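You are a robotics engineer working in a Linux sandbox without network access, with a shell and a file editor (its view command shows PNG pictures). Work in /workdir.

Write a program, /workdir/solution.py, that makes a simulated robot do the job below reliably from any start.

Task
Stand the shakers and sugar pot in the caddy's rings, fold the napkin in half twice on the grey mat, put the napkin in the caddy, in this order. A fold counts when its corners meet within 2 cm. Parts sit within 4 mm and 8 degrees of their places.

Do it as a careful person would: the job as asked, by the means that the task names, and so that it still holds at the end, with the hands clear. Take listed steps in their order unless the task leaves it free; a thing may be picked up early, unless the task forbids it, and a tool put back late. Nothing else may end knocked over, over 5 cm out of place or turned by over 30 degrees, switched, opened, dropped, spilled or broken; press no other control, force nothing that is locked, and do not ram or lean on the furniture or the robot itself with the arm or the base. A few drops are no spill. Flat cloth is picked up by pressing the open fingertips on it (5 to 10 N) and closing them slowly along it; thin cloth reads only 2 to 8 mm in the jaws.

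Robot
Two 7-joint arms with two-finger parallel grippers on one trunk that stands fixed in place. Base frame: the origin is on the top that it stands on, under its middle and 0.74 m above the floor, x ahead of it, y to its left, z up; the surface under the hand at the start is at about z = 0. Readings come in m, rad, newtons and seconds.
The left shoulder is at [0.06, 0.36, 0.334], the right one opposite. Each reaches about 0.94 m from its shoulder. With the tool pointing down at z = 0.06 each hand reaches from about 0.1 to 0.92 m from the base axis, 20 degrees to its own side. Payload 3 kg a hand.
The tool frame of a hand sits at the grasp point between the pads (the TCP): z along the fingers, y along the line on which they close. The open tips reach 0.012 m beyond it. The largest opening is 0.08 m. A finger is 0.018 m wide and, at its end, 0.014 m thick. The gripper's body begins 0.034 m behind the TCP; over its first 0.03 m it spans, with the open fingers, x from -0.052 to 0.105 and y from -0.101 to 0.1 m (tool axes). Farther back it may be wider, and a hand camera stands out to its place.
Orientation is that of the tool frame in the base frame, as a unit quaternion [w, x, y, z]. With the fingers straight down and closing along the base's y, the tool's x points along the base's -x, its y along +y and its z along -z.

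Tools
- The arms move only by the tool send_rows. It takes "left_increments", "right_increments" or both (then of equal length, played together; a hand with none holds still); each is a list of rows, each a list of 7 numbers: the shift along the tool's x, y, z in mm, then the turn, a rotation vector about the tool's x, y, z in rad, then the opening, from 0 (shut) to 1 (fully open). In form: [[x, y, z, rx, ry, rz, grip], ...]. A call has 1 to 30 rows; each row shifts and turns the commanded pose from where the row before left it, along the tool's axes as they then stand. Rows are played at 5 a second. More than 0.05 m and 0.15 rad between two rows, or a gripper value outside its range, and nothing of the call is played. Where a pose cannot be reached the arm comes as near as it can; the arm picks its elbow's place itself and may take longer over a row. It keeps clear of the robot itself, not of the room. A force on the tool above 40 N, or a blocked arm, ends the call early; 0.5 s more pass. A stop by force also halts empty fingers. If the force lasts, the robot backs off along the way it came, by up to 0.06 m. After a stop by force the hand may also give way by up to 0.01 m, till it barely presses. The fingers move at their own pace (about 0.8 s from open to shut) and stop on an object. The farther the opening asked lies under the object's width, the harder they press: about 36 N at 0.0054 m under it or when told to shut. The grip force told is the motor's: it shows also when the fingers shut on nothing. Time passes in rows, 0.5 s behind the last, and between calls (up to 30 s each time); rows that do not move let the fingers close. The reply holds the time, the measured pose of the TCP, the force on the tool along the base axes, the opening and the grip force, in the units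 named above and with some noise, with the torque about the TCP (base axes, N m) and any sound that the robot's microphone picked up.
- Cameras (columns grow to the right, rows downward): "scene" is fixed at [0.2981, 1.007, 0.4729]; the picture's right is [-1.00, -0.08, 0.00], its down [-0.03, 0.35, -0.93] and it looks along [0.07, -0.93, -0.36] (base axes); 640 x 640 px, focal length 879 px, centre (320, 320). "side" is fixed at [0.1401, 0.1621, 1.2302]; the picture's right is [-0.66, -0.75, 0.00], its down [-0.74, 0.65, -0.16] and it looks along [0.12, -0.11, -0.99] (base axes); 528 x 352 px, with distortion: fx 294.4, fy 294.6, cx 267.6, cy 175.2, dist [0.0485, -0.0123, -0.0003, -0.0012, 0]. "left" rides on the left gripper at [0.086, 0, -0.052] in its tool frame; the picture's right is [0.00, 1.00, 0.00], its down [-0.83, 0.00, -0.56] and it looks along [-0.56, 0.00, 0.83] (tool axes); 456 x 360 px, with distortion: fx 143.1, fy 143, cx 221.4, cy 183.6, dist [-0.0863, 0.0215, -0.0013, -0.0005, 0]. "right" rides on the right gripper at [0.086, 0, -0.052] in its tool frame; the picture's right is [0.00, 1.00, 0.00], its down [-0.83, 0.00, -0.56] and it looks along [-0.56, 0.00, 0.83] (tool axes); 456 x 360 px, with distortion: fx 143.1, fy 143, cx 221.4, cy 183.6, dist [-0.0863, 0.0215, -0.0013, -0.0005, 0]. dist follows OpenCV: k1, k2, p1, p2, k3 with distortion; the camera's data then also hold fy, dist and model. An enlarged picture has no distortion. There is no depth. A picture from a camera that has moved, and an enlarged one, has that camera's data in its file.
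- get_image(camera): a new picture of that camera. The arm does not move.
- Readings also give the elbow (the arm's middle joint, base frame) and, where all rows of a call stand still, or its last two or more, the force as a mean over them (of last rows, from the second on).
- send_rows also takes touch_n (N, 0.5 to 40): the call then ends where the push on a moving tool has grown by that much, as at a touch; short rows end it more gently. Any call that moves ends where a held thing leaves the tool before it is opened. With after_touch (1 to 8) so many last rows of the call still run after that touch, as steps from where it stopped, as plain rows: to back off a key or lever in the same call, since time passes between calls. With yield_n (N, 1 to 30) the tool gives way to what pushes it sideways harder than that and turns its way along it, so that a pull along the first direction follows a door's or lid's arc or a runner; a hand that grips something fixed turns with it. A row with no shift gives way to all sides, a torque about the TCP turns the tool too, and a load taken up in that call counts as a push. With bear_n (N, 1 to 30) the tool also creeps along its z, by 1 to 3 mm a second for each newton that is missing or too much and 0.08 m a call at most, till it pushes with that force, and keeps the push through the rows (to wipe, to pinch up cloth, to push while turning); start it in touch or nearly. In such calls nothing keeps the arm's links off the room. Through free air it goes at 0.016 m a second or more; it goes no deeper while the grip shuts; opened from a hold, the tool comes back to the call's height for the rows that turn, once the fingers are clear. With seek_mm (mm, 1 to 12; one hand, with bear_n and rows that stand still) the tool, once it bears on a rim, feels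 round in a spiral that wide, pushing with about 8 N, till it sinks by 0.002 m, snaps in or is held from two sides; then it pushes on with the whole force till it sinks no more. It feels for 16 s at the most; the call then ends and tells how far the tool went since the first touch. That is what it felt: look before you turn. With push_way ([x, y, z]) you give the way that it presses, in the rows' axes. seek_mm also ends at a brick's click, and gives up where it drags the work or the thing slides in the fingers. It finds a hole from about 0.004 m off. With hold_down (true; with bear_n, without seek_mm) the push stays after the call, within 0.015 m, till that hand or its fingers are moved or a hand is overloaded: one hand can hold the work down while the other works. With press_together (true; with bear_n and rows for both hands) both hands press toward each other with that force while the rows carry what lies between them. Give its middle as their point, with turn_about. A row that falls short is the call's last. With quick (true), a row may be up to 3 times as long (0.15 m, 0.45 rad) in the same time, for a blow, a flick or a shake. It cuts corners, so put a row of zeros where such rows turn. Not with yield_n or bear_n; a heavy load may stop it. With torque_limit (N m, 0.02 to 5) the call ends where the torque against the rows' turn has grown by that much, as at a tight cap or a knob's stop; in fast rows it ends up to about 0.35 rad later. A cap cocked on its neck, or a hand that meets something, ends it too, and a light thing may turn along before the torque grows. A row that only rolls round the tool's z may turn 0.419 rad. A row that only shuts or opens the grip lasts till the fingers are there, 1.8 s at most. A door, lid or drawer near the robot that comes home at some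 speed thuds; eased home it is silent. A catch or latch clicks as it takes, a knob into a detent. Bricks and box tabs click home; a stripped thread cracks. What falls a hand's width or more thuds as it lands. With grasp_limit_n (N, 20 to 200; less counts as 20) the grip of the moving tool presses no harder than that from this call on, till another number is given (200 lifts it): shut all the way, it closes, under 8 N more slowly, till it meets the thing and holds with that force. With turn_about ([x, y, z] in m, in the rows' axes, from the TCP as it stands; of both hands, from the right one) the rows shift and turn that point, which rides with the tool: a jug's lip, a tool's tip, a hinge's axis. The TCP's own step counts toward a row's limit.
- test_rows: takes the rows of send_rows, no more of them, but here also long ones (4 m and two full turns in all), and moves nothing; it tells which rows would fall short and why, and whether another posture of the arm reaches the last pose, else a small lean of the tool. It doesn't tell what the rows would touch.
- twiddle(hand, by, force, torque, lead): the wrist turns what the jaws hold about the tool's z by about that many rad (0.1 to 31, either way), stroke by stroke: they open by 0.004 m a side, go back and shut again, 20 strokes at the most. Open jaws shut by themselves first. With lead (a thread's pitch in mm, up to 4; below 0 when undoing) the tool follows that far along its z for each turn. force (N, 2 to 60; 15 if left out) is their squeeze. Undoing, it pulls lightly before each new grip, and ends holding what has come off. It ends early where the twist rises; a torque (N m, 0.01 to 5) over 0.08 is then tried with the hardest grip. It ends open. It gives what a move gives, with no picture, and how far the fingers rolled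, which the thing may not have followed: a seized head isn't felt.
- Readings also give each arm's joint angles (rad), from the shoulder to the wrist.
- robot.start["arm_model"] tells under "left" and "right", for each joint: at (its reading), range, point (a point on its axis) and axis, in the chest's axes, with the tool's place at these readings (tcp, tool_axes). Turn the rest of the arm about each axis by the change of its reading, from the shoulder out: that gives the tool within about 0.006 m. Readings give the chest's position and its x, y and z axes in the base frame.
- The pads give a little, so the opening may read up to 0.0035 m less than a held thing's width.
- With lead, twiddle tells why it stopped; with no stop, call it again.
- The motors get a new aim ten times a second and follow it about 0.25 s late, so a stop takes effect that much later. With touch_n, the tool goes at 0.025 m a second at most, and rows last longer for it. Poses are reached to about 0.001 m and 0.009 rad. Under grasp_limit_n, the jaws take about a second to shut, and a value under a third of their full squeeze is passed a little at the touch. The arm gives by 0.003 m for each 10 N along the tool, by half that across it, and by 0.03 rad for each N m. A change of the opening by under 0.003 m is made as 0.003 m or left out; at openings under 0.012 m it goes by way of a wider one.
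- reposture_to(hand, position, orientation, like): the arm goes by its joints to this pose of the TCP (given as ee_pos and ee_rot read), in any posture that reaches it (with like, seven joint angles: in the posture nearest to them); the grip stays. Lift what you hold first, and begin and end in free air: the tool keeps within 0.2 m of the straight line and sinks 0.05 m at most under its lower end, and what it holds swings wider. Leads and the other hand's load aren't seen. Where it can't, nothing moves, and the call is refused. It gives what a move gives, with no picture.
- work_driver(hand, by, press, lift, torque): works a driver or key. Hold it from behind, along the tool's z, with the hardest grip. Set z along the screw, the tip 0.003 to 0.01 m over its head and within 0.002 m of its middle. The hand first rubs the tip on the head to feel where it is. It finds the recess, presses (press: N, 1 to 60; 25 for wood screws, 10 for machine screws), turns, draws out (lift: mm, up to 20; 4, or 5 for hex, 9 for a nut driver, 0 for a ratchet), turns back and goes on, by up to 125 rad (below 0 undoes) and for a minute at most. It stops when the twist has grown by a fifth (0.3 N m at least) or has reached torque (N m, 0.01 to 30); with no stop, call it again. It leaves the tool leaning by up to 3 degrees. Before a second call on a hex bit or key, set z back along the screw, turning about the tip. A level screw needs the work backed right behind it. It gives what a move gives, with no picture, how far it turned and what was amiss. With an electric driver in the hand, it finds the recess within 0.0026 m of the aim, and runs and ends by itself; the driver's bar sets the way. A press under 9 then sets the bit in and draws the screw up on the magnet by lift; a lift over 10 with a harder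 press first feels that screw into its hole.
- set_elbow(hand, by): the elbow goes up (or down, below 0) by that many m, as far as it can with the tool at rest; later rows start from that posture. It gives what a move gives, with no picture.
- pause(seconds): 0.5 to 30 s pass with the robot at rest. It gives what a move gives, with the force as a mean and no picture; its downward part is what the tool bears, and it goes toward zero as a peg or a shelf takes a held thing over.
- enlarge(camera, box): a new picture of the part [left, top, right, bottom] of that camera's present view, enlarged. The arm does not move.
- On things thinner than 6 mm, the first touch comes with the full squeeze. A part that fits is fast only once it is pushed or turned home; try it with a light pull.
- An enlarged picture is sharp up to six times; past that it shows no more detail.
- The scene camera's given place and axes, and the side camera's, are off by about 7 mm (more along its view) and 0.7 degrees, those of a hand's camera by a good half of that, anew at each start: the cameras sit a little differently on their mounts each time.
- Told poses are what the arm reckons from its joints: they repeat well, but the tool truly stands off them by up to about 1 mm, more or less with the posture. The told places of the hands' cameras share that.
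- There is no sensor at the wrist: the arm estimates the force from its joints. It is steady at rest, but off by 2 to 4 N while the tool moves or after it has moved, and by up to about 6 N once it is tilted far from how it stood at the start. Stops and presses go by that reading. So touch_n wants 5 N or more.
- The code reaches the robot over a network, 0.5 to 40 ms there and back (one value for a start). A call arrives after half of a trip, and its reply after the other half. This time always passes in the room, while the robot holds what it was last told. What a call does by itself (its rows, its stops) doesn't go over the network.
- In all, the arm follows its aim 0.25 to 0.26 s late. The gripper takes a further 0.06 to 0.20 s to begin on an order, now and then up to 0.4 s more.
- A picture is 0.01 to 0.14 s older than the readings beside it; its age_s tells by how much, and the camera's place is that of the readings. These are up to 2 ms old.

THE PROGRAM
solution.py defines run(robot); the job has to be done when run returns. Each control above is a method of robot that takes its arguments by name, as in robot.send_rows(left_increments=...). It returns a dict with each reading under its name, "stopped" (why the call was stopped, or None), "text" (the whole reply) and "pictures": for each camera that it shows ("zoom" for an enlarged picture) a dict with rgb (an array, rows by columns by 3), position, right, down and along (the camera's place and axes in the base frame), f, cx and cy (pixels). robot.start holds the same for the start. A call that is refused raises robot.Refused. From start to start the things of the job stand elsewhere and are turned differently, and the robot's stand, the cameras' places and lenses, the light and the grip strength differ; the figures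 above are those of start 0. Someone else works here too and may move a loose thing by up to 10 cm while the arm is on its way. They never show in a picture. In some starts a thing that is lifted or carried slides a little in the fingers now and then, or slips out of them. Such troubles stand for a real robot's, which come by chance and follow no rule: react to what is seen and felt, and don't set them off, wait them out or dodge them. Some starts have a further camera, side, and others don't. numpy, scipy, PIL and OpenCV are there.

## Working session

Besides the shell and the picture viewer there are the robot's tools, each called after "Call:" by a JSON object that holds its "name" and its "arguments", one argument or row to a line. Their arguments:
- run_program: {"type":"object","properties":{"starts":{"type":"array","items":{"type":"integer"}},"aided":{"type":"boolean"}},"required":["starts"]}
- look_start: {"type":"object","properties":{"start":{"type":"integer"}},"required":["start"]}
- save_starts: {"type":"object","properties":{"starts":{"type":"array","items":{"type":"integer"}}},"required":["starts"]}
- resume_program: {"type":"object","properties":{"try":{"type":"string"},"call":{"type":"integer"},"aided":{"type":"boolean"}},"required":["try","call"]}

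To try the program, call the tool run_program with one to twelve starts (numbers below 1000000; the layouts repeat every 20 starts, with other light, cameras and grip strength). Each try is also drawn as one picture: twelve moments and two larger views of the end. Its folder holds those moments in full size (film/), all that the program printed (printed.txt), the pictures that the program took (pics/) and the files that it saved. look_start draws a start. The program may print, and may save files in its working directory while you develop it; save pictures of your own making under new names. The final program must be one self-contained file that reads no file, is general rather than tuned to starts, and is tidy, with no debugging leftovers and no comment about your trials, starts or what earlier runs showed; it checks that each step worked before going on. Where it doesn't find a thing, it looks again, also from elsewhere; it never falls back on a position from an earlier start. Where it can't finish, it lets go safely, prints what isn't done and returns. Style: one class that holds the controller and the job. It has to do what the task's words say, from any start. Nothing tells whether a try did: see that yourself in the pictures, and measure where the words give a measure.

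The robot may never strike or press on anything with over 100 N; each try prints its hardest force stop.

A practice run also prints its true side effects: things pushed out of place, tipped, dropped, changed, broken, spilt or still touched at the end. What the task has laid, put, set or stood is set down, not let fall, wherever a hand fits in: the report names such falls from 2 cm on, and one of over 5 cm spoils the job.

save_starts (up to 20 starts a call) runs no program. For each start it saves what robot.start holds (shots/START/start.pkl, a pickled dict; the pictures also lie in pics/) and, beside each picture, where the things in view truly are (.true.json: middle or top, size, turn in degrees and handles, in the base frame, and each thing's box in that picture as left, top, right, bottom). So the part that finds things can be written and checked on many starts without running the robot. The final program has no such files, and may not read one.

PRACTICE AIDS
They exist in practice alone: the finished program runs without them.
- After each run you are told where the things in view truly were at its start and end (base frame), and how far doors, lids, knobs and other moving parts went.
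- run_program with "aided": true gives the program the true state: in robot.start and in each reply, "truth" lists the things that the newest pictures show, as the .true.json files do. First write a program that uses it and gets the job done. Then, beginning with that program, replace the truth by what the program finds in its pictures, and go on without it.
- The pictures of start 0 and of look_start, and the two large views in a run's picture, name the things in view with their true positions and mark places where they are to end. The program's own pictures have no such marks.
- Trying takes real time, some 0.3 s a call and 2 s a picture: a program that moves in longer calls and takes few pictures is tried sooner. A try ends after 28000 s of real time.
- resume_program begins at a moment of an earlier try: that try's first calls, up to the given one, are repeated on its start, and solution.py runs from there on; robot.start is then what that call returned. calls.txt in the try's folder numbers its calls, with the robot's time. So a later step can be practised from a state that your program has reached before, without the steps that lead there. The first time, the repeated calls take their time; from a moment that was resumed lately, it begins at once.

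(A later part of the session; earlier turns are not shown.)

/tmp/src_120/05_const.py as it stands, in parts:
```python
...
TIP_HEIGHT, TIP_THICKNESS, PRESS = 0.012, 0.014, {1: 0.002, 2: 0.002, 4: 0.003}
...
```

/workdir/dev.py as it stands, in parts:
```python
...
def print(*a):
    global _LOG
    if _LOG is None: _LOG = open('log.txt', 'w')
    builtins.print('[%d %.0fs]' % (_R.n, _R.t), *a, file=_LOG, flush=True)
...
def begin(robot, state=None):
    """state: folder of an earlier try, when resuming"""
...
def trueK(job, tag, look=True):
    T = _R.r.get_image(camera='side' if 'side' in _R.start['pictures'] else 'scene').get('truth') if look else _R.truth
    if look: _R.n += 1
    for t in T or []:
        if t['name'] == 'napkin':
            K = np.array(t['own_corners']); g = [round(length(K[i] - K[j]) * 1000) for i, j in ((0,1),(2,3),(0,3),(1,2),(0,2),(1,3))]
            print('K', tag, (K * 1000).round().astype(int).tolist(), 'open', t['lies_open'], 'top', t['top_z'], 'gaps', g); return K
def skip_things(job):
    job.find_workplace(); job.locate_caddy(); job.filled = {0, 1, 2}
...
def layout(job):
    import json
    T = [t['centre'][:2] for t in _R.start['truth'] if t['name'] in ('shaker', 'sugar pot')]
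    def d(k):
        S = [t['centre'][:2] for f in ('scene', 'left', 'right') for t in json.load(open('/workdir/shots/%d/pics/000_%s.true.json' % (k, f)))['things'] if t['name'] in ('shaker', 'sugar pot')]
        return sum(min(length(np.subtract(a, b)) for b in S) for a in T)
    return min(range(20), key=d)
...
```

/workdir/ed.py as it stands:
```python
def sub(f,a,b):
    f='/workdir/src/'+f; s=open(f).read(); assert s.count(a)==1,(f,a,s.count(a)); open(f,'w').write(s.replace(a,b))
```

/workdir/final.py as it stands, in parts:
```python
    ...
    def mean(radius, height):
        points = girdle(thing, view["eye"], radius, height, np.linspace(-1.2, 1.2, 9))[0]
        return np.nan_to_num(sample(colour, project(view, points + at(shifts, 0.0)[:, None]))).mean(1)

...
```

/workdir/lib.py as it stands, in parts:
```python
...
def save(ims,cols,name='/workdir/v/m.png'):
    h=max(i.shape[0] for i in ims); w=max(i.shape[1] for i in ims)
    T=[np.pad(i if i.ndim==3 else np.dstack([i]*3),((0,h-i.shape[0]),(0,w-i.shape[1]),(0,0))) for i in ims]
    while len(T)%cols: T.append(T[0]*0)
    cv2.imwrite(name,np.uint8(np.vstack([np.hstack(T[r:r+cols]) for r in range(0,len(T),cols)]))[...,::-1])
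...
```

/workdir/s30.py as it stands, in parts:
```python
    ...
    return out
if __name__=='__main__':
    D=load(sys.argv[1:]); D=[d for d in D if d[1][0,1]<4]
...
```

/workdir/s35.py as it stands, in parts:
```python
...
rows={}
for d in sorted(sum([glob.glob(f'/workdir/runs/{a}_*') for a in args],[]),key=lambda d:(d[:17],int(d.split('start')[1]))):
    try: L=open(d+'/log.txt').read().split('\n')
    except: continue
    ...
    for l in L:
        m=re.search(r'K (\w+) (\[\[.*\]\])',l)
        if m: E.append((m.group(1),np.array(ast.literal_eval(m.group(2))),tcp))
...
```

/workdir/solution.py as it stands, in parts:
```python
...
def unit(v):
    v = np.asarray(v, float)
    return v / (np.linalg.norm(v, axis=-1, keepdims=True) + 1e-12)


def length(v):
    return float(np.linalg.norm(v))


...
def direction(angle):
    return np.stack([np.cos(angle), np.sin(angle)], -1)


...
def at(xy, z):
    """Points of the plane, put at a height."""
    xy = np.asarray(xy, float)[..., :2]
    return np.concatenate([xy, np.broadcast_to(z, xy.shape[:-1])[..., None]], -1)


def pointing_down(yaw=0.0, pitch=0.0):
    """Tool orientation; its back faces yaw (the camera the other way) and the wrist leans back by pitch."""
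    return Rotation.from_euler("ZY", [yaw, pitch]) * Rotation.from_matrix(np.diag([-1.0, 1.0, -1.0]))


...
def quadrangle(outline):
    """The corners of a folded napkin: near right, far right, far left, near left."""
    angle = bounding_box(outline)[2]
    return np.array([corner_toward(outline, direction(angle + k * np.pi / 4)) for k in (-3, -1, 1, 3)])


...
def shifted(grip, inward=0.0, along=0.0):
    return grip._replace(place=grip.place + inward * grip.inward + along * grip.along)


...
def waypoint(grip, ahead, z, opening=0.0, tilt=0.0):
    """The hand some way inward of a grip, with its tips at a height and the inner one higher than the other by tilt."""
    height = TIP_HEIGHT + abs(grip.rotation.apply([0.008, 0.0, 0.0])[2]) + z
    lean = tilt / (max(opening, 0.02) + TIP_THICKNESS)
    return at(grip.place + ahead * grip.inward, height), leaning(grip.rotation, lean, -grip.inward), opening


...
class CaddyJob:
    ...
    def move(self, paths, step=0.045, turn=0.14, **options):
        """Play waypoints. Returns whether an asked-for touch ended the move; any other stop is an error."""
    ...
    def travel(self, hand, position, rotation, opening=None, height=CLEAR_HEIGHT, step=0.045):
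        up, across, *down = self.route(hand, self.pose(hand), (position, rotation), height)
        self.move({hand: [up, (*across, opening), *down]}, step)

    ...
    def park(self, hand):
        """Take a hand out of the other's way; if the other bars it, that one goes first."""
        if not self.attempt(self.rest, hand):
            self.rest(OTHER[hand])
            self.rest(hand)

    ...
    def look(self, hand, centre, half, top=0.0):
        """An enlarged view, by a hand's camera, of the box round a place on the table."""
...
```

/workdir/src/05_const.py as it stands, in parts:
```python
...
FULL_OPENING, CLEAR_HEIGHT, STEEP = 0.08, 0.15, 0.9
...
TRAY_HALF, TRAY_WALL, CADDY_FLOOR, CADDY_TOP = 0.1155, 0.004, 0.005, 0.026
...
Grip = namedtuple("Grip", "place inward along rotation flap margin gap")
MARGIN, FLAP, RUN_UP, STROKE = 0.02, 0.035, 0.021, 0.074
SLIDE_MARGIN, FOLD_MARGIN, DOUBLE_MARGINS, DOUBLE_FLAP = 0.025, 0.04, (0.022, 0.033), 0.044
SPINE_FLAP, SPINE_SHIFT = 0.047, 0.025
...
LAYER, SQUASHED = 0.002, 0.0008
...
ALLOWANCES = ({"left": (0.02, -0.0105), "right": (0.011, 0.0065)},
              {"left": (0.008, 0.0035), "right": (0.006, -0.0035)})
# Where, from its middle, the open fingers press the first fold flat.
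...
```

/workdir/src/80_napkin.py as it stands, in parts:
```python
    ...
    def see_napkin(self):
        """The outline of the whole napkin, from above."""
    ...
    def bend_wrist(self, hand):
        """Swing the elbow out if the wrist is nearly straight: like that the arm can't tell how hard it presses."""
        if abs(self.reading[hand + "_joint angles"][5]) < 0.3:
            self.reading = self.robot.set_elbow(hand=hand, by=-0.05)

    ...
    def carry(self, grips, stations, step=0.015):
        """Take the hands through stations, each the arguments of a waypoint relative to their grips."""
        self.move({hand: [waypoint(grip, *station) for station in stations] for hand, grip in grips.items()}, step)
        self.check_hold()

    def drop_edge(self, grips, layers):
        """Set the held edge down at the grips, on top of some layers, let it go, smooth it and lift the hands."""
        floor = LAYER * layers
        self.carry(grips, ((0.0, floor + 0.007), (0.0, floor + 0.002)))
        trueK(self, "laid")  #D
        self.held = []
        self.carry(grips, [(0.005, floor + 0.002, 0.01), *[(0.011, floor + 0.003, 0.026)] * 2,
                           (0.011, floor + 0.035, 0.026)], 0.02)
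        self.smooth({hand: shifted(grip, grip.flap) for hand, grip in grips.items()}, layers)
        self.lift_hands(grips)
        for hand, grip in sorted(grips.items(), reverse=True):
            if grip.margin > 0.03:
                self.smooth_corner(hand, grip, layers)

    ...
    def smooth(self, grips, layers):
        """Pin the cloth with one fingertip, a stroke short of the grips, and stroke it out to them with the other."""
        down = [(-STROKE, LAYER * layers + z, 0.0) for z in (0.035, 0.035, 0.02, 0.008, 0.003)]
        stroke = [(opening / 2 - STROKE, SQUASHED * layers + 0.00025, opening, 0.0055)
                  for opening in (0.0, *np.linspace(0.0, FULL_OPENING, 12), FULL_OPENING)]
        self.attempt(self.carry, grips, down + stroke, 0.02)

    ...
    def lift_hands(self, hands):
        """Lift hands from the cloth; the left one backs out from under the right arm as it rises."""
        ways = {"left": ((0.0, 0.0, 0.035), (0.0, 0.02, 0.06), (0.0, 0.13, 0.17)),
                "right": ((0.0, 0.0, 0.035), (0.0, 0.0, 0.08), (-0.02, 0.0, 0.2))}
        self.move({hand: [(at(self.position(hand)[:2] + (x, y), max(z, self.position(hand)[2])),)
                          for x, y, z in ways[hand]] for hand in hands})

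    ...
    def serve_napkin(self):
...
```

```bash
cd /workdir && cat > s36.py <<'EOF'
# s36.py runs: edge lengths after fold 1 against the x offsets after fold 2 and in the tray
import sys,glob,re,ast,numpy as np
def load(args):
  for d in sorted(sum([glob.glob(f'/workdir/runs/{a}_*') for a in args],[]),key=lambda d:(d[:17],int(d.split('start')[1]))):
    try: L=open(d+'/log.txt').read().split('\n')
    except: continue
    E=[];tcp=None;V=''
    for l in L:
        m=re.search(r'K (\w+) (\[\[.*\]\])',l)
        if m: E.append((m.group(1),np.array(ast.literal_eval(m.group(2)),float),tcp))
        elif '] tcp ' in l: tcp=np.array(ast.literal_eval(l.split('tcp ')[1]))*1000
        elif '] VAR' in l: V=l.split('VAR')[1].strip()
    tags=[e[0] for e in E]
    if 'seen2' not in tags or 'seen1' not in tags: continue
    i=tags.index('seen2'); j=max(k for k in range(i) if tags[k]=='seen1'); h=max(k for k in range(j) if tags[k]=='held'); K,T=E[h][1:]
    B=np.argmin(np.linalg.norm(K-T[0],axis=1)); C=np.argmin(np.linalg.norm(K-T[1],axis=1)); A,D=sorted(set(range(4))-{B,C},key=lambda k:E[j][1][k,0])[:2]
    o=[A,B,C,D]; last=max(k for k in range(len(E)) if tags[k]=='seen2')
    yield d,V,E[j][1][o],E[i][1][o],(E[last][1][o] if last>i else None),[(t,K[o]) for t,K,_ in E],L
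if __name__=='__main__':
  R=[]
  for d,V,K1,K2,K3,E,L in load([a for a in sys.argv[1:] if a[0]!='-']):
    if K3 is None or np.abs(K2-K2[0]).max()>45: continue
    n=np.linalg.norm; s=lambda K:(K[1]-K[0]+K[2]-K[3])[0]
    r=[n((K1[3]-K1[0])[:2]),n((K1[2]-K1[1])[:2]),(K1[1]-K1[0])[0],(K1[2]-K1[3])[0],(K2[1]-K2[0])[0],(K2[2]-K2[3])[0],s(K2),s(K3)]; R.append(r)
    if '-q' not in sys.argv: print(d[14:],V,np.round(r).astype(int))
  R=np.array(R); print('AD BC B-A1 C-D1 B-A2 C-D2 sum2 sum3\n',R.mean(0).round(1),'\n',R.std(0).round(1),len(R))
  x=R[:,1]-R[:,0]; print('BC-AD',x.mean().round(1),x.std().round(1),'fit sum2',np.polyfit(x,R[:,6],1).round(2),np.corrcoef(x,R[:,6])[0,1].round(2),'fit sum3',np.polyfit(x,R[:,7],1).round(2),np.corrcoef(x,R[:,7])[0,1].round(2))
EOF
python3 s36.py 143 144; python3 s36.py 131 132 133 135 136 137 138 140 141 142 143 144 -q
```

```text
143_start40 0 [336 332  -9 -13 -11 -16 -27 -23]
143_start41 1 [336 334 -11 -13 -13 -11 -24 -22]
143_start42 0 [333 328  -8 -13  -9  -8 -17 -18]
143_start43 1 [337 333 -12 -16 -13  -8 -21 -17]
143_start44 0 [334 330  -9 -13  -9  -2 -11 -12]
143_start45 1 [336 329  -7 -14  -9  -9 -18 -24]
143_start46 0 [333 330  -9 -12 -10 -12 -22 -18]
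143_start47 1 [334 331 -11 -15  -7 -19 -26 -20]
143_start48 0 [333 328  -8 -13 -10  -3 -13 -19]
143_start49 1 [330 326  -3  -7  -6 -10 -16 -21]
143_start50 0 [338 332  -9 -15 -12 -25 -37 -33]
143_start51 1 [334 329  -6 -11  -7 -13 -20 -17]
144_start40 0 [333 330  -9 -12  -8  -9 -17 -21]
144_start41 1 [340 335  -6 -11  -7   5  -2 -10]
144_start42 0 [331 330 -10 -12 -12  -1 -13 -13]
144_start43 1 [330 327  -6  -9  -6  -8 -14 -17]
144_start44 0 [338 332  -6 -12  -6 -12 -18 -17]
144_start45 1 [330 329  -8  -9  -8  -3 -11 -10]
144_start46 0 [339 335  -8 -12  -8 -15 -23 -20]
144_start47 1 [334 332  -5  -7  -5  -5 -10 -12]
144_start48 0 [334 329  -8 -14  -7 -17 -24 -27]
144_start50 0 [337 333  -9 -13  -8 -19 -27 -21]
AD BC B-A1 C-D1 B-A2 C-D2 sum2 sum3
 [334.6 330.8  -8.  -12.1  -8.7 -10.  -18.7 -18.7] 
 [2.8 2.4 2.1 2.3 2.3 6.8 7.4 5.4] 22
BC-AD -3.9 1.5 fit sum2 [  1.23 -13.92] 0.25 fit sum3 [  1.78 -11.85] 0.49
AD BC B-A1 C-D1 B-A2 C-D2 sum2 sum3
 [332.6 328.5  -8.2 -12.5  -9.1  -9.1 -18.2 -19.5] 
 [3.8 4.3 2.5 4.3 3.1 7.  8.  8.1] 137
BC-AD -4.1 4.5 fit sum2 [ -0.73 -21.19] -0.41 fit sum3 [ -0.44 -21.32] -0.25
```

```bash
cd /workdir && cat > s37.py <<'EOF'
# s37.py runs: what in the fold-2 pinch goes with C-D after it
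import sys,re,ast,numpy as np
from s36 import load
R=[]
for d,V,K1,K2,K3,E,L in load([a for a in sys.argv[1:] if a[0]!='-']):
    if K3 is None or np.abs(K2-K2[0]).max()>45: continue
    tags=[t for t,_ in E]; i=tags.index('seen2'); j=max(k for k in range(i) if tags[k]=='seen1')
    S=dict(E[j:i])
    n=max(k for k,l in enumerate(L) if 'K seen1' in l); w=[l for l in L[n:] if 'w pinch' in l][0]; w=np.array(ast.literal_eval(w.split('pinch ')[1]))*1000
    T=np.array(ast.literal_eval([l for l in L[n:] if '] tcp ' in l][0].split('tcp ')[1]))*1000
    if len(w)<2 or 'laid' not in S: continue
    h,l=S['held'],S['laid']
    r=[(K2[2]-K2[3])[0],(K2[2]-l[0])[0],(K2[3]-l[0])[0],w[1],w[0],(K1[2]-T[1])[0],(K1[3]-T[1])[0],(K1[2]-T[1])[1],(K1[3]-T[1])[1],*(h[2]-T[1]),*(h[3]-T[1]),*(l[2]-l[0]),*(l[3]-l[0]),(K2[2]-K2[3])[1],K2[2,2],K2[3,2]]
    R.append((d[14:].replace('start',''),r))
names='CD2x Cx Dx wR wL flapC flapD mC mD hCx hCy hCz hDx hDy hDz lCx lCy lCz lDx lDy lDz CD2y Cz Dz'.split()
print('       ',' '.join('%5s'%n for n in names))
if '-q' not in sys.argv:
  for d,r in sorted(R,key=lambda r:r[1][0]): print('%-7s'%d,' '.join('%5.1f'%v if k in(3,4) else '%5.0f'%v for k,v in enumerate(r)))
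M=np.array([r for _,r in R]); print('mean   ',' '.join('%5.1f'%v for v in M.mean(0))); print('std    ',' '.join('%5.1f'%v for v in M.std(0)))
for k in range(3): print('corr',names[k][:3].ljust(3),' '.join('%5.2f'%v for v in np.corrcoef(M.T)[k]))
EOF
python3 s37.py 141 142 143 144
```

```text
         CD2x    Cx    Dx    wR    wL flapC flapD    mC    mD   hCx   hCy   hCz   hDx   hDy   hDz   lCx   lCy   lCz   lDx   lDy   lDz  CD2y    Cz    Dz
143_50    -25   -18     7   2.5   6.8    35    50   -26   -28     0   -20    13     9   -22   -11    24     8    37    34     5    14     3     1    14
142_41    -24   -21     3   2.4   2.4    35    48   -25   -30    -1   -20    11     7   -24   -15    36     9    35    46     5    10     9     1    16
143_47    -19   -23    -4   2.5   2.7    32    47   -26   -31    -9   -14    15     9   -24   -15    32     8    39    49    -3     9     9     1    15
144_50    -19   -10     9   2.8   4.0    37    50   -28   -30    -1   -23    11     7   -24   -15    24     4    33    29     1     7     0     1    15
141_45    -18    -4    14   2.8   2.8    34    46   -35   -32    -2   -28    13     4   -24   -16    25   -10    38    44   -11    12     0     2    13
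142_43    -18   -37   -19   2.9   2.9    28    42   -18   -31     1     5     4    12   -20   -13    40    21    31    55    10    14    36    26    27
144_48    -17    -1    16   3.9   4.5    32    46   -29   -30     3   -26    -6    -1   -23   -15    37    -2    16    34     0     9    -3    10    15
143_40    -16   -11     5   2.8   3.1    34    46   -32   -30    -4   -23    12     6   -24   -14    22     0    37    34    -2    10     3     1    15
142_49    -15    -6     9   2.6   3.2    37    48   -23   -30    -0   -12    16     7   -23   -15    32    11    39    42     0     9     8     1    13
144_46    -15    -4    11   2.5   3.2    34    46   -31   -30    -4   -23    14    -0   -27   -14    31    -5    37    37    -9    10     0     2    15
141_49    -13    -2    11   2.3   2.9    34    44   -36   -29    -5   -31    14    12   -18   -16    30   -22    37    44   -15     8    -9     1    15
142_51    -13    -3    10   3.7   3.2    48    47   -33   -19    10   -31    -6    -0   -14   -10    44    -6    18    33     9    14   -12     3    13
143_51    -13   -12     1   3.0   2.9    35    46   -32   -31    -9   -14    15    10   -22   -14    22     7    37    47     4    10     0     1    15
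143_46    -12    -7     5   2.5   4.0    33    45   -32   -31    -2   -24    11     6   -25   -15    28     2    36    40     3     9     1     2    18
144_44    -12   -12     0   2.3   3.9    34    46   -33   -32    -1   -24    13     7   -25   -16    31    -3    35    51    -5     8    -3     1    18
141_44    -11    -2     9   2.6   3.1    35    46   -30   -31    -2   -24    12    12   -20   -16    31    -2    37    45    -3    10     3     3    14
141_46    -11    -5     6   2.5   3.7    32    45   -31   -31     1   -26    14    13   -18   -15    28    -4    38    40    -4    11     0     1    17
143_41    -11   -15    -4   2.6   3.2    35    48   -31   -32    -2   -24    13     7   -25   -16    22     2    38    33     1    10     1     1    16
141_40    -10    -6     4   2.8   3.1    30    44   -36   -32    -5   -30    15     7   -26   -16    11    -5    35    28    -3     8    -5     1    18
141_42    -10    -3     7   2.3   3.2    31    45   -31   -29    -2   -27    13     8   -23   -15    24     0    37    41     4     9    -3     2    17
142_44    -10     0    10   2.6   3.1    31    46   -34   -30    -8   -28    12     8   -26   -16    20    -6    36    40    -5    10    -5     2    16
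142_46    -10     3    13   3.7   3.5    33    44   -31   -31     6   -27    -6     6   -26   -14    39    -2    17    40    -1    13    -1    14    13
143_49    -10   -14    -4   2.6   2.9    39    46   -34   -32    -2   -24   -16     1   -26    -9    41   -11     8    43   -14    15     0    11     3
141_41     -9   -11    -2   3.0   3.6    34    46   -32   -32     6   -23    -0    -2   -21    -4    35     3    24    27     4    19     4     7     6
142_45     -9   -10    -1   3.5   3.2    35    47   -31   -30     4   -23     0    -0   -19    -9    34     0    24    31     5    15    -4    10     6
142_48     -9    -6     3   2.5   3.6    33    45   -34   -30    -2   -27    16     8   -25   -15    22    -6    39    38    -5    11     1     2    13
142_50     -9    -9     0   2.5   3.1    35    47   -31   -32    -2   -24    13    11   -23   -15    23     2    38    36    -2    11     3     1    14
143_45     -9   -18    -9   3.2   3.5    32    46   -28   -28     5   -24    -6     0   -20   -11    43    -3    19    38     1    14    -3    12     8
144_40     -9     3    12   3.4   3.1    32    44   -31   -31     5   -25   -11    -0   -25   -16    41     0    12    36     0     8     0    11    13
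141_48     -8   -23   -15   2.5   3.1    33    46   -30   -29     4   -22    -5    -0   -15    -6    31     1    19    26     8    17   -10     7     5
141_51     -8    -5     3   2.5   2.7    34    46   -32   -28    -3   -27    13    11   -21   -15    24   -11    38    45     2    11    -6     1    15
142_42     -8   -18   -10   2.3   2.5    30    43   -37   -29    -1   -27    17     5   -24   -15    33    -7    39    41    -3     9    -5     1    13
143_42     -8    -4     4   2.8   4.1    32    45   -31   -32    -2   -26    14     6   -28   -15    24    -4    38    34    -7    11    -1     2    15
143_43     -8   -13    -5   2.5   2.9    30    46   -31   -31    -1   -22    13    12   -21   -15    23     4    38    34     0    10    -3     1    16
144_43     -8     7    15   7.2   8.3    34    42   -42   -37    20   -28     2    16   -27   -16    50    -7    14    42    -7     8    -3     4    10
142_40     -7    -8    -1   3.1   3.1    35    45   -29   -32     5   -21    -1    -0   -20    -6    53    -1    24    48     0    17     2    12    12
141_43     -5   -14    -9   2.5   3.2    28    46   -38   -32    -2   -32    14    12   -23   -16    27   -12    36    45     0     9    -8     1    11
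144_47     -5    -2     3   3.2   2.5    39    46   -42   -38    -6   -14    10     8   -33   -16    29    11    31    43    -9     8    17     3    13
141_50     -4    -4     0   2.5   2.5    34    45   -38   -33    -3   -31    14    10   -22   -16     6    -6    31    31    -4     8    -4     1    15
143_48     -3   -10    -7   3.1   3.4    32    44   -30   -31     4   -24    -2    -0   -19    -7    54    -6    23    49    -1    16    -3     7     9
144_45     -3    -4    -1   2.4   4.2    35    44   -40   -38    -3   -34    12     9   -32   -14    28   -13    35    45    -7    14    -2     3    12
143_44     -2    -3    -1   2.3   3.4    31    44   -38   -32    -4   -34    12     6   -26   -16    17   -10    36    34    -5    10   -12     1    15
144_42     -1     8     9   2.3   3.0    33    45   -29   -29    -2   -21    16    12   -17   -15    28     1    37    46     0    14     2     2    18
141_47      0    -9    -9   2.7   2.7    36    48   -31   -31     4   -25    -5     0   -19    -8    37    -3    19    33     2    17     2     2     2
144_41      5     5     0   4.4   3.2    34    45   -43   -42    -4   -15    10     9   -32   -16    23     5    29    48     2    15    10     2    17
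mean    -10.2  -8.0   2.2   2.9   3.4  33.7  45.6 -32.1 -31.1  -0.4 -23.7   7.9   6.4 -23.1 -13.7  30.2  -1.5  31.0  39.5  -1.3  11.4   0.2   4.0  13.5
std       5.9   8.5   8.0   0.8   1.0   3.1   1.7   4.9   3.2   5.1   6.6   8.7   4.7   4.0   3.2   9.8   7.5   8.8   6.8   5.5   3.0   7.8   5.0   4.4
corr CD2  1.00  0.44 -0.27  0.13 -0.16 -0.13 -0.46 -0.61 -0.46  0.07 -0.29 -0.11 -0.02 -0.15  0.07 -0.03 -0.33 -0.19  0.01 -0.13  0.28 -0.23 -0.05 -0.28
corr Cx   0.44  1.00  0.74  0.36  0.20  0.18 -0.23 -0.56 -0.24  0.11 -0.51  0.02  0.09 -0.28 -0.35 -0.09 -0.42 -0.11 -0.08 -0.39 -0.19 -0.37 -0.30 -0.02
corr Dx  -0.27  0.74  1.00  0.29  0.33  0.29  0.10 -0.15  0.08  0.06 -0.33  0.11  0.11 -0.19 -0.43 -0.08 -0.21  0.02 -0.09 -0.32 -0.42 -0.22 -0.28  0.19
```

```bash
cd /workdir && ls runs/145_start207/pics | tail -8; python3 - <<'EOF'
import glob,json,numpy as np,cv2
from PIL import Image
import importlib.util
spec=importlib.util.spec_from_file_location('f','/workdir/final.py'); f=importlib.util.module_from_spec(spec); spec.loader.exec_module(f)
K={200:"490 37 6 502 40 6 497 41 12 494 36 12",201:"491 41 6 504 43 6 501 41 22 492 37 6",204:"493 32 6 506 28 6 489 45 15 483 42 6",205:"516 33 7 522 27 6 509 32 18 492 37 15",206:"478 50 6 493 60 6 492 45 17 477 46 7",207:"505 24 7 524 22 6 501 41 17 496 35 6",209:"493 32 6 507 31 6 496 45 22 488 41 6",210:"497 29 12 505 44 6 504 38 23 499 45 7"}
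tiles=[]
for s,k in K.items():
    p=sorted(glob.glob(f'runs/145_start{s}/pics/*zoom*.png'))[-1]; j=json.load(open(p[:-4]+'.json')); im=np.array(Image.open(p).convert('RGB'))
    k=np.array(k.split(),float).reshape(4,3)/1000
    cam=j.get('camera',j); R=np.array([cam['right'],cam['down'],cam['along']]); q=(k-cam['position'])@R.T; px=q[:,:2]/q[:,2:]*cam['f']+[cam['cx'],cam['cy']]
    c=px.mean(0).astype(int); h=50; t=cv2.resize(im[c[1]-h:c[1]+h,c[0]-h:c[0]+h],(320,320),interpolation=cv2.INTER_CUBIC)
    cv2.putText(t,str(s),(4,16),0,.5,(255,255,255)); tiles.append(t)
    print(s,im.shape,round(cam['f']))
Image.fromarray(np.vstack([np.hstack(tiles[:4]),np.hstack(tiles[4:])])).save('v/m.png')
EOF
```

```text
155_zoom.json
155_zoom.png
169_zoom.json
169_zoom.png
175_zoom.json
175_zoom.png
186_zoom.json
186_zoom.png
200 (360, 456, 3) 252
201 (360, 456, 3) 250
204 (360, 456, 3) 250
205 (360, 456, 3) 252
206 (360, 456, 3) 252
207 (360, 456, 3) 249
209 (360, 456, 3) 250
210 (360, 456, 3) 253
```

View /workdir/v/m.png

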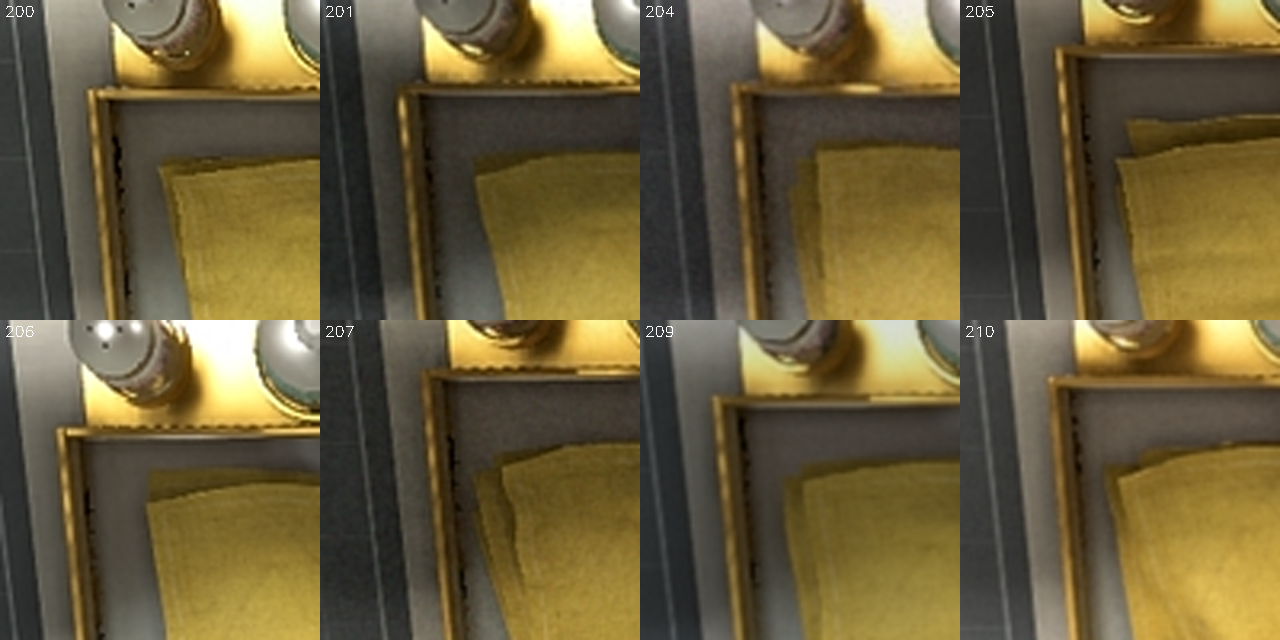

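```bash
cd /workdir && cat dev.py; cat src/10_geom.py src/20_pics.py | grep -A3 "^def " | grep -v "^--" | cut -c1-150 | head -150
```

```text
# ================= dev harness
import pickle, time, builtins, traceback, sys
np.set_printoptions(precision=4, suppress=True, linewidth=220)
_LOG = None
_R = None
def print(*a):
    global _LOG
    if _LOG is None: _LOG = open('log.txt', 'w')
    builtins.print('[%d %.0fs]' % (_R.n, _R.t), *a, file=_LOG, flush=True)
def say(*a): builtins.print(*a)
class Proxy:
    def __init__(s, robot):
        global _R
        _R = s; s.r = robot; s.start = robot.start; s.Refused = robot.Refused; s.n = 0; s.t = 0; s.truth = robot.start.get('truth'); s.job = None
    def __getattr__(s, name):
        f = getattr(s.r, name)
        def call(**k):
            r = f(**k); s.n += 1; s.t = r.get('t', s.t)
            if r.get('truth'): s.truth = r['truth']
            if r.get('stopped') and 'limit' in r['stopped']: print('STOP', [(np.round(r[h+'_ft_force']).tolist(), np.round(r[h+'_ee_pos'],3).tolist(), r[h+'_grip_width'], np.round(r[h+'_joint angles'],2).tolist()) for h in HANDS if h in r['stopped']])
            if name != 'test_rows':
                extra = [l for l in r['text'].split('\n') if l and not l.startswith(('left_', 'right_', 'chest', 't:', 'left joints', 'right joints', 'stops so far', 'zoom', 'picture'))]
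                if extra and name not in ('enlarge', 'get_image'): print('   >>', sys._getframe(2).f_code.co_name, ' | '.join(extra)[:230])
            elif 'fall short' in r['text']: print('   test', r['text'][:110])
            for cam, p in r.get('pictures', {}).items():
                j = s.job
                pickle.dump({**p, 'truth': r.get('truth'), 'hand': k.get('camera'), 'mount': j.mount.get(k.get('camera'), np.zeros(6)), 'mat': j.mat, 'caddy': j.caddy,
                             'poses': {h: (j.position(h), j.rotation(h).as_matrix(), j.width(h)) for h in HANDS}}, open('p%03d.pkl' % s.n, 'wb'))
                print('   pic', k.get('camera'), sys._getframe(2).f_code.co_name, sys._getframe(1).f_code.co_name)
            return r
        return call
def begin(robot, state=None):
    """state: folder of an earlier try, when resuming"""
    P = Proxy(robot)
    if state:
        st = pickle.load(open(state + '/state.pkl', 'rb')); P.start = pickle.load(open(state + '/start.pkl', 'rb'))
    job = CaddyJob(P); P.job = job
    if state:
        job.__dict__.update(st); job.reading = P.pause(seconds=0.5)
        job.opening = {h: (job.width(h) if job.width(h) > 0.008 else 0.0) for h in HANDS}
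    pickle.dump({k: v for k, v in P.start.items()}, open('start.pkl', 'wb'))
    return job
def keep(job):
    pickle.dump({k: v for k, v in job.__dict__.items() if k not in ('robot', 'reading', 'opening', 'lens')}, open('state.pkl', 'wb')); print('KEEP')
def guarded(f):
    def run(robot):
        try: f(robot)
        except Exception:
            print(traceback.format_exc()); say('EXC', traceback.format_exc().strip().split('\n')[-1][:110])
    return run
def trueK(job, tag, look=True):
    T = _R.r.get_image(camera='side' if 'side' in _R.start['pictures'] else 'scene').get('truth') if look else _R.truth
    if look: _R.n += 1
    for t in T or []:
        if t['name'] == 'napkin':
            K = np.array(t['own_corners']); g = [round(length(K[i] - K[j]) * 1000) for i, j in ((0,1),(2,3),(0,3),(1,2),(0,2),(1,3))]
            print('K', tag, (K * 1000).round().astype(int).tolist(), 'open', t['lies_open'], 'top', t['top_z'], 'gaps', g); return K
def skip_things(job):
    job.find_workplace(); job.locate_caddy(); job.filled = {0, 1, 2}
def snap(job, point, half, cam='scene'):
    v = make_view(_R.start['pictures'][cam]); c = project(v, np.array(point, float)); r = v['f'] * half / length(point - v['eye'])
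    size = np.array(v['rgb'].shape[1::-1]); box = np.r_[np.clip(c - r, 0, size - 20), np.clip(c + r, 20, size)]
    job.robot.enlarge(camera=cam, box=box.astype(int).tolist())
def between(job): return (job.position('left') + job.position('right')) / 2
def variant(first):
    import os
    return max(int(d[:3]) for d in os.listdir('/workdir/runs') if d[:3].isdigit() and os.path.exists('/workdir/runs/' + d + '/calls.txt')) + 1 - first
def layout(job):
    import json
    T = [t['centre'][:2] for t in _R.start['truth'] if t['name'] in ('shaker', 'sugar pot')]
    def d(k):
        S = [t['centre'][:2] for f in ('scene', 'left', 'right') for t in json.load(open('/workdir/shots/%d/pics/000_%s.true.json' % (k, f)))['things'] if t['name'] in ('shaker', 'sugar pot')]
        return sum(min(length(np.subtract(a, b)) for b in S) for a in T)
    return min(range(20), key=d)
def both(job, tag, grips):
    for hand in grips: job.look(hand, job.position(hand)[:2], 0.06, 0.02)
    trueK(job, tag, False); print('tcp', [job.position(h).tolist() for h in HANDS])
def resumed(robot, folders):
    for f in folders:
        if any(abs(float(l.split()[1]) - robot.start['t']) < 0.06 for l in open('/workdir/runs/' + f + '/calls.txt') if l[0].isdigit() and 'enlarge' in l):
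            st = pickle.load(open('/workdir/runs/' + f + '/start.pkl', 'rb'))
            if length(np.subtract(st['arm_model']['left']['point'][0], robot.start.get('arm_model', st['arm_model'])['left']['point'][0])) < 1e-6:
                job = begin(robot, '/workdir/runs/' + f); print('FROM', f); return job
def unit(v):
    v = np.asarray(v, float)
    return v / (np.linalg.norm(v, axis=-1, keepdims=True) + 1e-12)

def length(v):
    return float(np.linalg.norm(v))


def heading(v):
    return float(np.arctan2(v[1], v[0]))


def direction(angle):
    return np.stack([np.cos(angle), np.sin(angle)], -1)


def left_of(v):
    return np.array([-v[1], v[0]])


def wrap(angle):
    return (angle + np.pi) % (2 * np.pi) - np.pi


def at(xy, z):
    """Points of the plane, put at a height."""
    xy = np.asarray(xy, float)[..., :2]
    return np.concatenate([xy, np.broadcast_to(z, xy.shape[:-1])[..., None]], -1)
def pointing_down(yaw=0.0, pitch=0.0):
    """Tool orientation; its back faces yaw (the camera the other way) and the wrist leans back by pitch."""
    return Rotation.from_euler("ZY", [yaw, pitch]) * Rotation.from_matrix(np.diag([-1.0, 1.0, -1.0]))

def leaning(rot, angle, toward):
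    """The same tool orientation with the wrist leant toward a level direction."""
    return Rotation.from_rotvec(angle * at(left_of(unit(toward)), 0.0)) * rot

def in_frame(frame, local):
    """Base-frame place of points given in a level frame (x, y, angle)."""
    along = direction(frame[2])
    local = np.asarray(local, float)
def turned(v, angle):
    return in_frame(np.array([0.0, 0.0, angle]), v)


def rectangle(box):
    """Corners, anticlockwise, of (x, y, angle, length, width)."""
    along = direction(box[2])
    signs = np.array([[-1, -1], [1, -1], [1, 1], [-1, 1]]) / 2
def bounding_box(points):
    """Smallest (x, y, angle, length, width) round some points, with the angle nearest to the base's x."""
    centre, size, angle = cv2.minAreaRect(np.float32(points) * 1000)
    quarters = round(angle / 90)
def make_view(picture, mount=np.zeros(6)):
    """A picture with its camera, corrected by the mount's error (shift, turn) in the camera's own axes."""
    axes = np.array([picture["right"], picture["down"], picture["along"]], float).T
    return {"picture": picture, "rgb": np.float32(picture["rgb"]), "f": picture["f"],
def project(view, points):
    local = (points - view["eye"]) @ view["axes"]
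    return view["f"] * local[..., :2] / np.maximum(local[..., 2:], 1e-4) + view["centre"]

def on_plane(view, pixels, z=0.0):
    rays = at((pixels - view["centre"]) / view["f"], 1.0) @ view["axes"].T
    return (view["eye"] + rays * ((z - view["eye"][2]) / rays[..., 2:]))[..., :2]

def sample(image, pixels):
    """The picture's values at any array of pixel places; NaN outside of it."""
    flat = np.float32(np.clip(pixels, -1e4, 1e4)).reshape(-1, 2)
    padded = np.concatenate([flat, np.zeros((-len(flat) % 1024, 2), np.float32)]).reshape(-1, 1024, 2)
def floor_grid(low, high, cell):
    return np.stack(np.meshgrid(np.arange(low[0], high[0], cell), np.arange(low[1], high[1], cell),
                                indexing="ij"), -1)

def log_colour(view, blur):
    return np.log(cv2.GaussianBlur(view["rgb"], (0, 0), blur) + 6.0)


def largest_blob(mask):
    labels, count = ndimage.label(mask)
    if count == 0:
        return mask
def disc(radius):
    return cv2.getStructuringElement(cv2.MORPH_ELLIPSE, (2 * radius + 1, 2 * radius + 1))


def opened(mask, radius):
    return cv2.morphologyEx(np.uint8(mask), cv2.MORPH_OPEN, disc(radius)) > 0


def closed(mask, radius):
    return cv2.morphologyEx(np.uint8(mask), cv2.MORPH_CLOSE, disc(radius)) > 0


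def steps_across(view, image, points, normals, reach, least):
    """Pixels where the image rises most steeply near 3D points along their normals, and which were found."""
    offsets = np.arange(-reach, reach + 1e-6, 0.0005)
    profiles = sample(image, project(view, points[:, None] + offsets[:, None] * normals[:, None]))
def find_mat(view):
    """The big oblong patch that is bluer or darker than the table, as a box; None if there is none."""
    grid = floor_grid((0.0, -0.8), (0.85, 0.3), 0.003)
    colour = sample(log_colour(view, 1.5), project(view, at(grid, 0.0)))
def fit_mounts(pictures, mat):
    """Fit the mat's box and each hand camera's mount to the mat's edges in (hand, picture) pairs."""
    def mount(x, hand):
        return x[5:11] if hand == "left" else x[11:17]
```

```bash
cd /workdir && python3 - <<'EOF'
from ed import sub
sub('05_const.py', 'DOUBLE_MARGINS, DOUBLE_FLAP = 0.025, 0.04, (0.022, 0.033), 0.044', 'DOUBLE_MARGINS, DOUBLE_FLAP = 0.025, 0.04, (0.022, 0.041), 0.044')
sub('05_const.py', '{"left": (0.008, 0.0035), "right": (0.006, -0.0035)})', '{"left": (0.006, 0.0035), "right": (0.004, -0.0035)})')
sub('80_napkin.py', '''        self.smooth({hand: shifted(grip, grip.flap) for hand, grip in grips.items()}, layers)
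        self.lift_hands(grips)
''', '''        if layers == 4: trueK(self, "let")  #D
        self.smooth({hand: shifted(grip, grip.flap) for hand, grip in grips.items()}, layers)
        self.lift_hands(grips)
        if layers == 4: trueK(self, "smoothed")  #D
''')
EOF
cat > e.py <<'EOF'
from scipy.optimize import minimize
def views(job, corner, floor, tag):
    d = direction(np.pi / 4)
    job.travel("right", at(corner - 0.014 * d, floor + 0.1), pointing_down(np.pi / 4), FULL_OPENING, height=0.12)
    job.look("right", corner + 0.015 * d, 0.05, 0.02)
    job.move({"right": [(at(corner + 0.086 * d, floor + 0.1),)]})
    job.look("right", corner + 0.015 * d, 0.05, 0.02)
    return trueK(job, tag, False)
def best(K):
    K = K.copy(); K[2, 2] = K[1, 2] + 0.012; K[3, 2] = K[1, 2] + 0.004
    def cost(s):
        P = K.copy(); P[2:, :2] += s / 1000
        return (np.linalg.norm(P[:2, None] - P[2:], axis=2) ** 8).sum() ** 0.125 * 1000
    return minimize(cost, np.zeros(2), method="Nelder-Mead", options={"initial_simplex": [[0, 0], [5, 0], [0, 5]]}).x / 1000
def nudge(job, corner, shift, floor, yaw, press):
    grip = Grip(corner + 0.045 - shift / 2, unit(shift), None, pointing_down(yaw), 0, 0, 0)
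    job.travel("right", *waypoint(grip, 0.0, floor + 0.06), height=0.12)
    job.bend_wrist("right")
    z = floor + 4 * SQUASHED + press
    job.carry({"right": grip}, [(0.0, z + h) for h in (0.04, 0.03, 0.02, 0.012, 0.006, 0.002, 0.0, 0.0, 0.0)], 0.02)
    f = job.reading["right_ft_force"]
    job.carry({"right": grip}, [(length(shift), z)] * 3, 0.003)
    print("nudge", (shift * 1000).round(1).tolist(), np.round(f, 1).tolist(), np.round(job.reading["right_ft_force"], 1).tolist())
    trueK(job, "pressed")
    job.carry({"right": grip}, [(length(shift), z + h) for h in (0.003, 0.01, 0.03, 0.07)], 0.02)
def square(job, floor, yaw, press, tag):
    job.park("left")
    K = trueK(job, "x")
    corner = K.mean(0)[:2]
    K = views(job, corner, floor, tag + "0")
    for i in range(2):
        shift = best(K)
        if i == 0 and length(shift) < 0.007: shift = 0.01 * direction(layout(job) * 2.4)
        elif length(shift) < 0.003: break
        nudge(job, corner, shift, floor, yaw, press)
        K = views(job, corner, floor, tag + str(i + 1))
class Job2(CaddyJob):
    def put_in_caddy(self, corners):
        if not self.turns and not getattr(self, "done", 0):
            self.done = 1
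            square(self, 0.0, 0.0, PRESS, "mat")
            corners = quadrangle(self.see_napkin())
        super().put_in_caddy(corners)
        if not self.turns: square(self, CADDY_FLOOR, np.pi, PRESS, "tray")
CaddyJob = Job2
@guarded
def run(robot):
    global PRESS
    job = begin(robot); V = layout(job) % 2; print('VAR', V); PRESS = (-0.0012, 0.002)[V]
    skip_things(job); job.serve_napkin()
EOF
sh mk.sh; grep -n "def shifted\|def waypoint" solution.py; python3 -c "
import solution" && echo ok
```

```text
585:def shifted(grip, inward=0.0, along=0.0):
641:def waypoint(grip, ahead, z, opening=0.0, tilt=0.0):
ok
```

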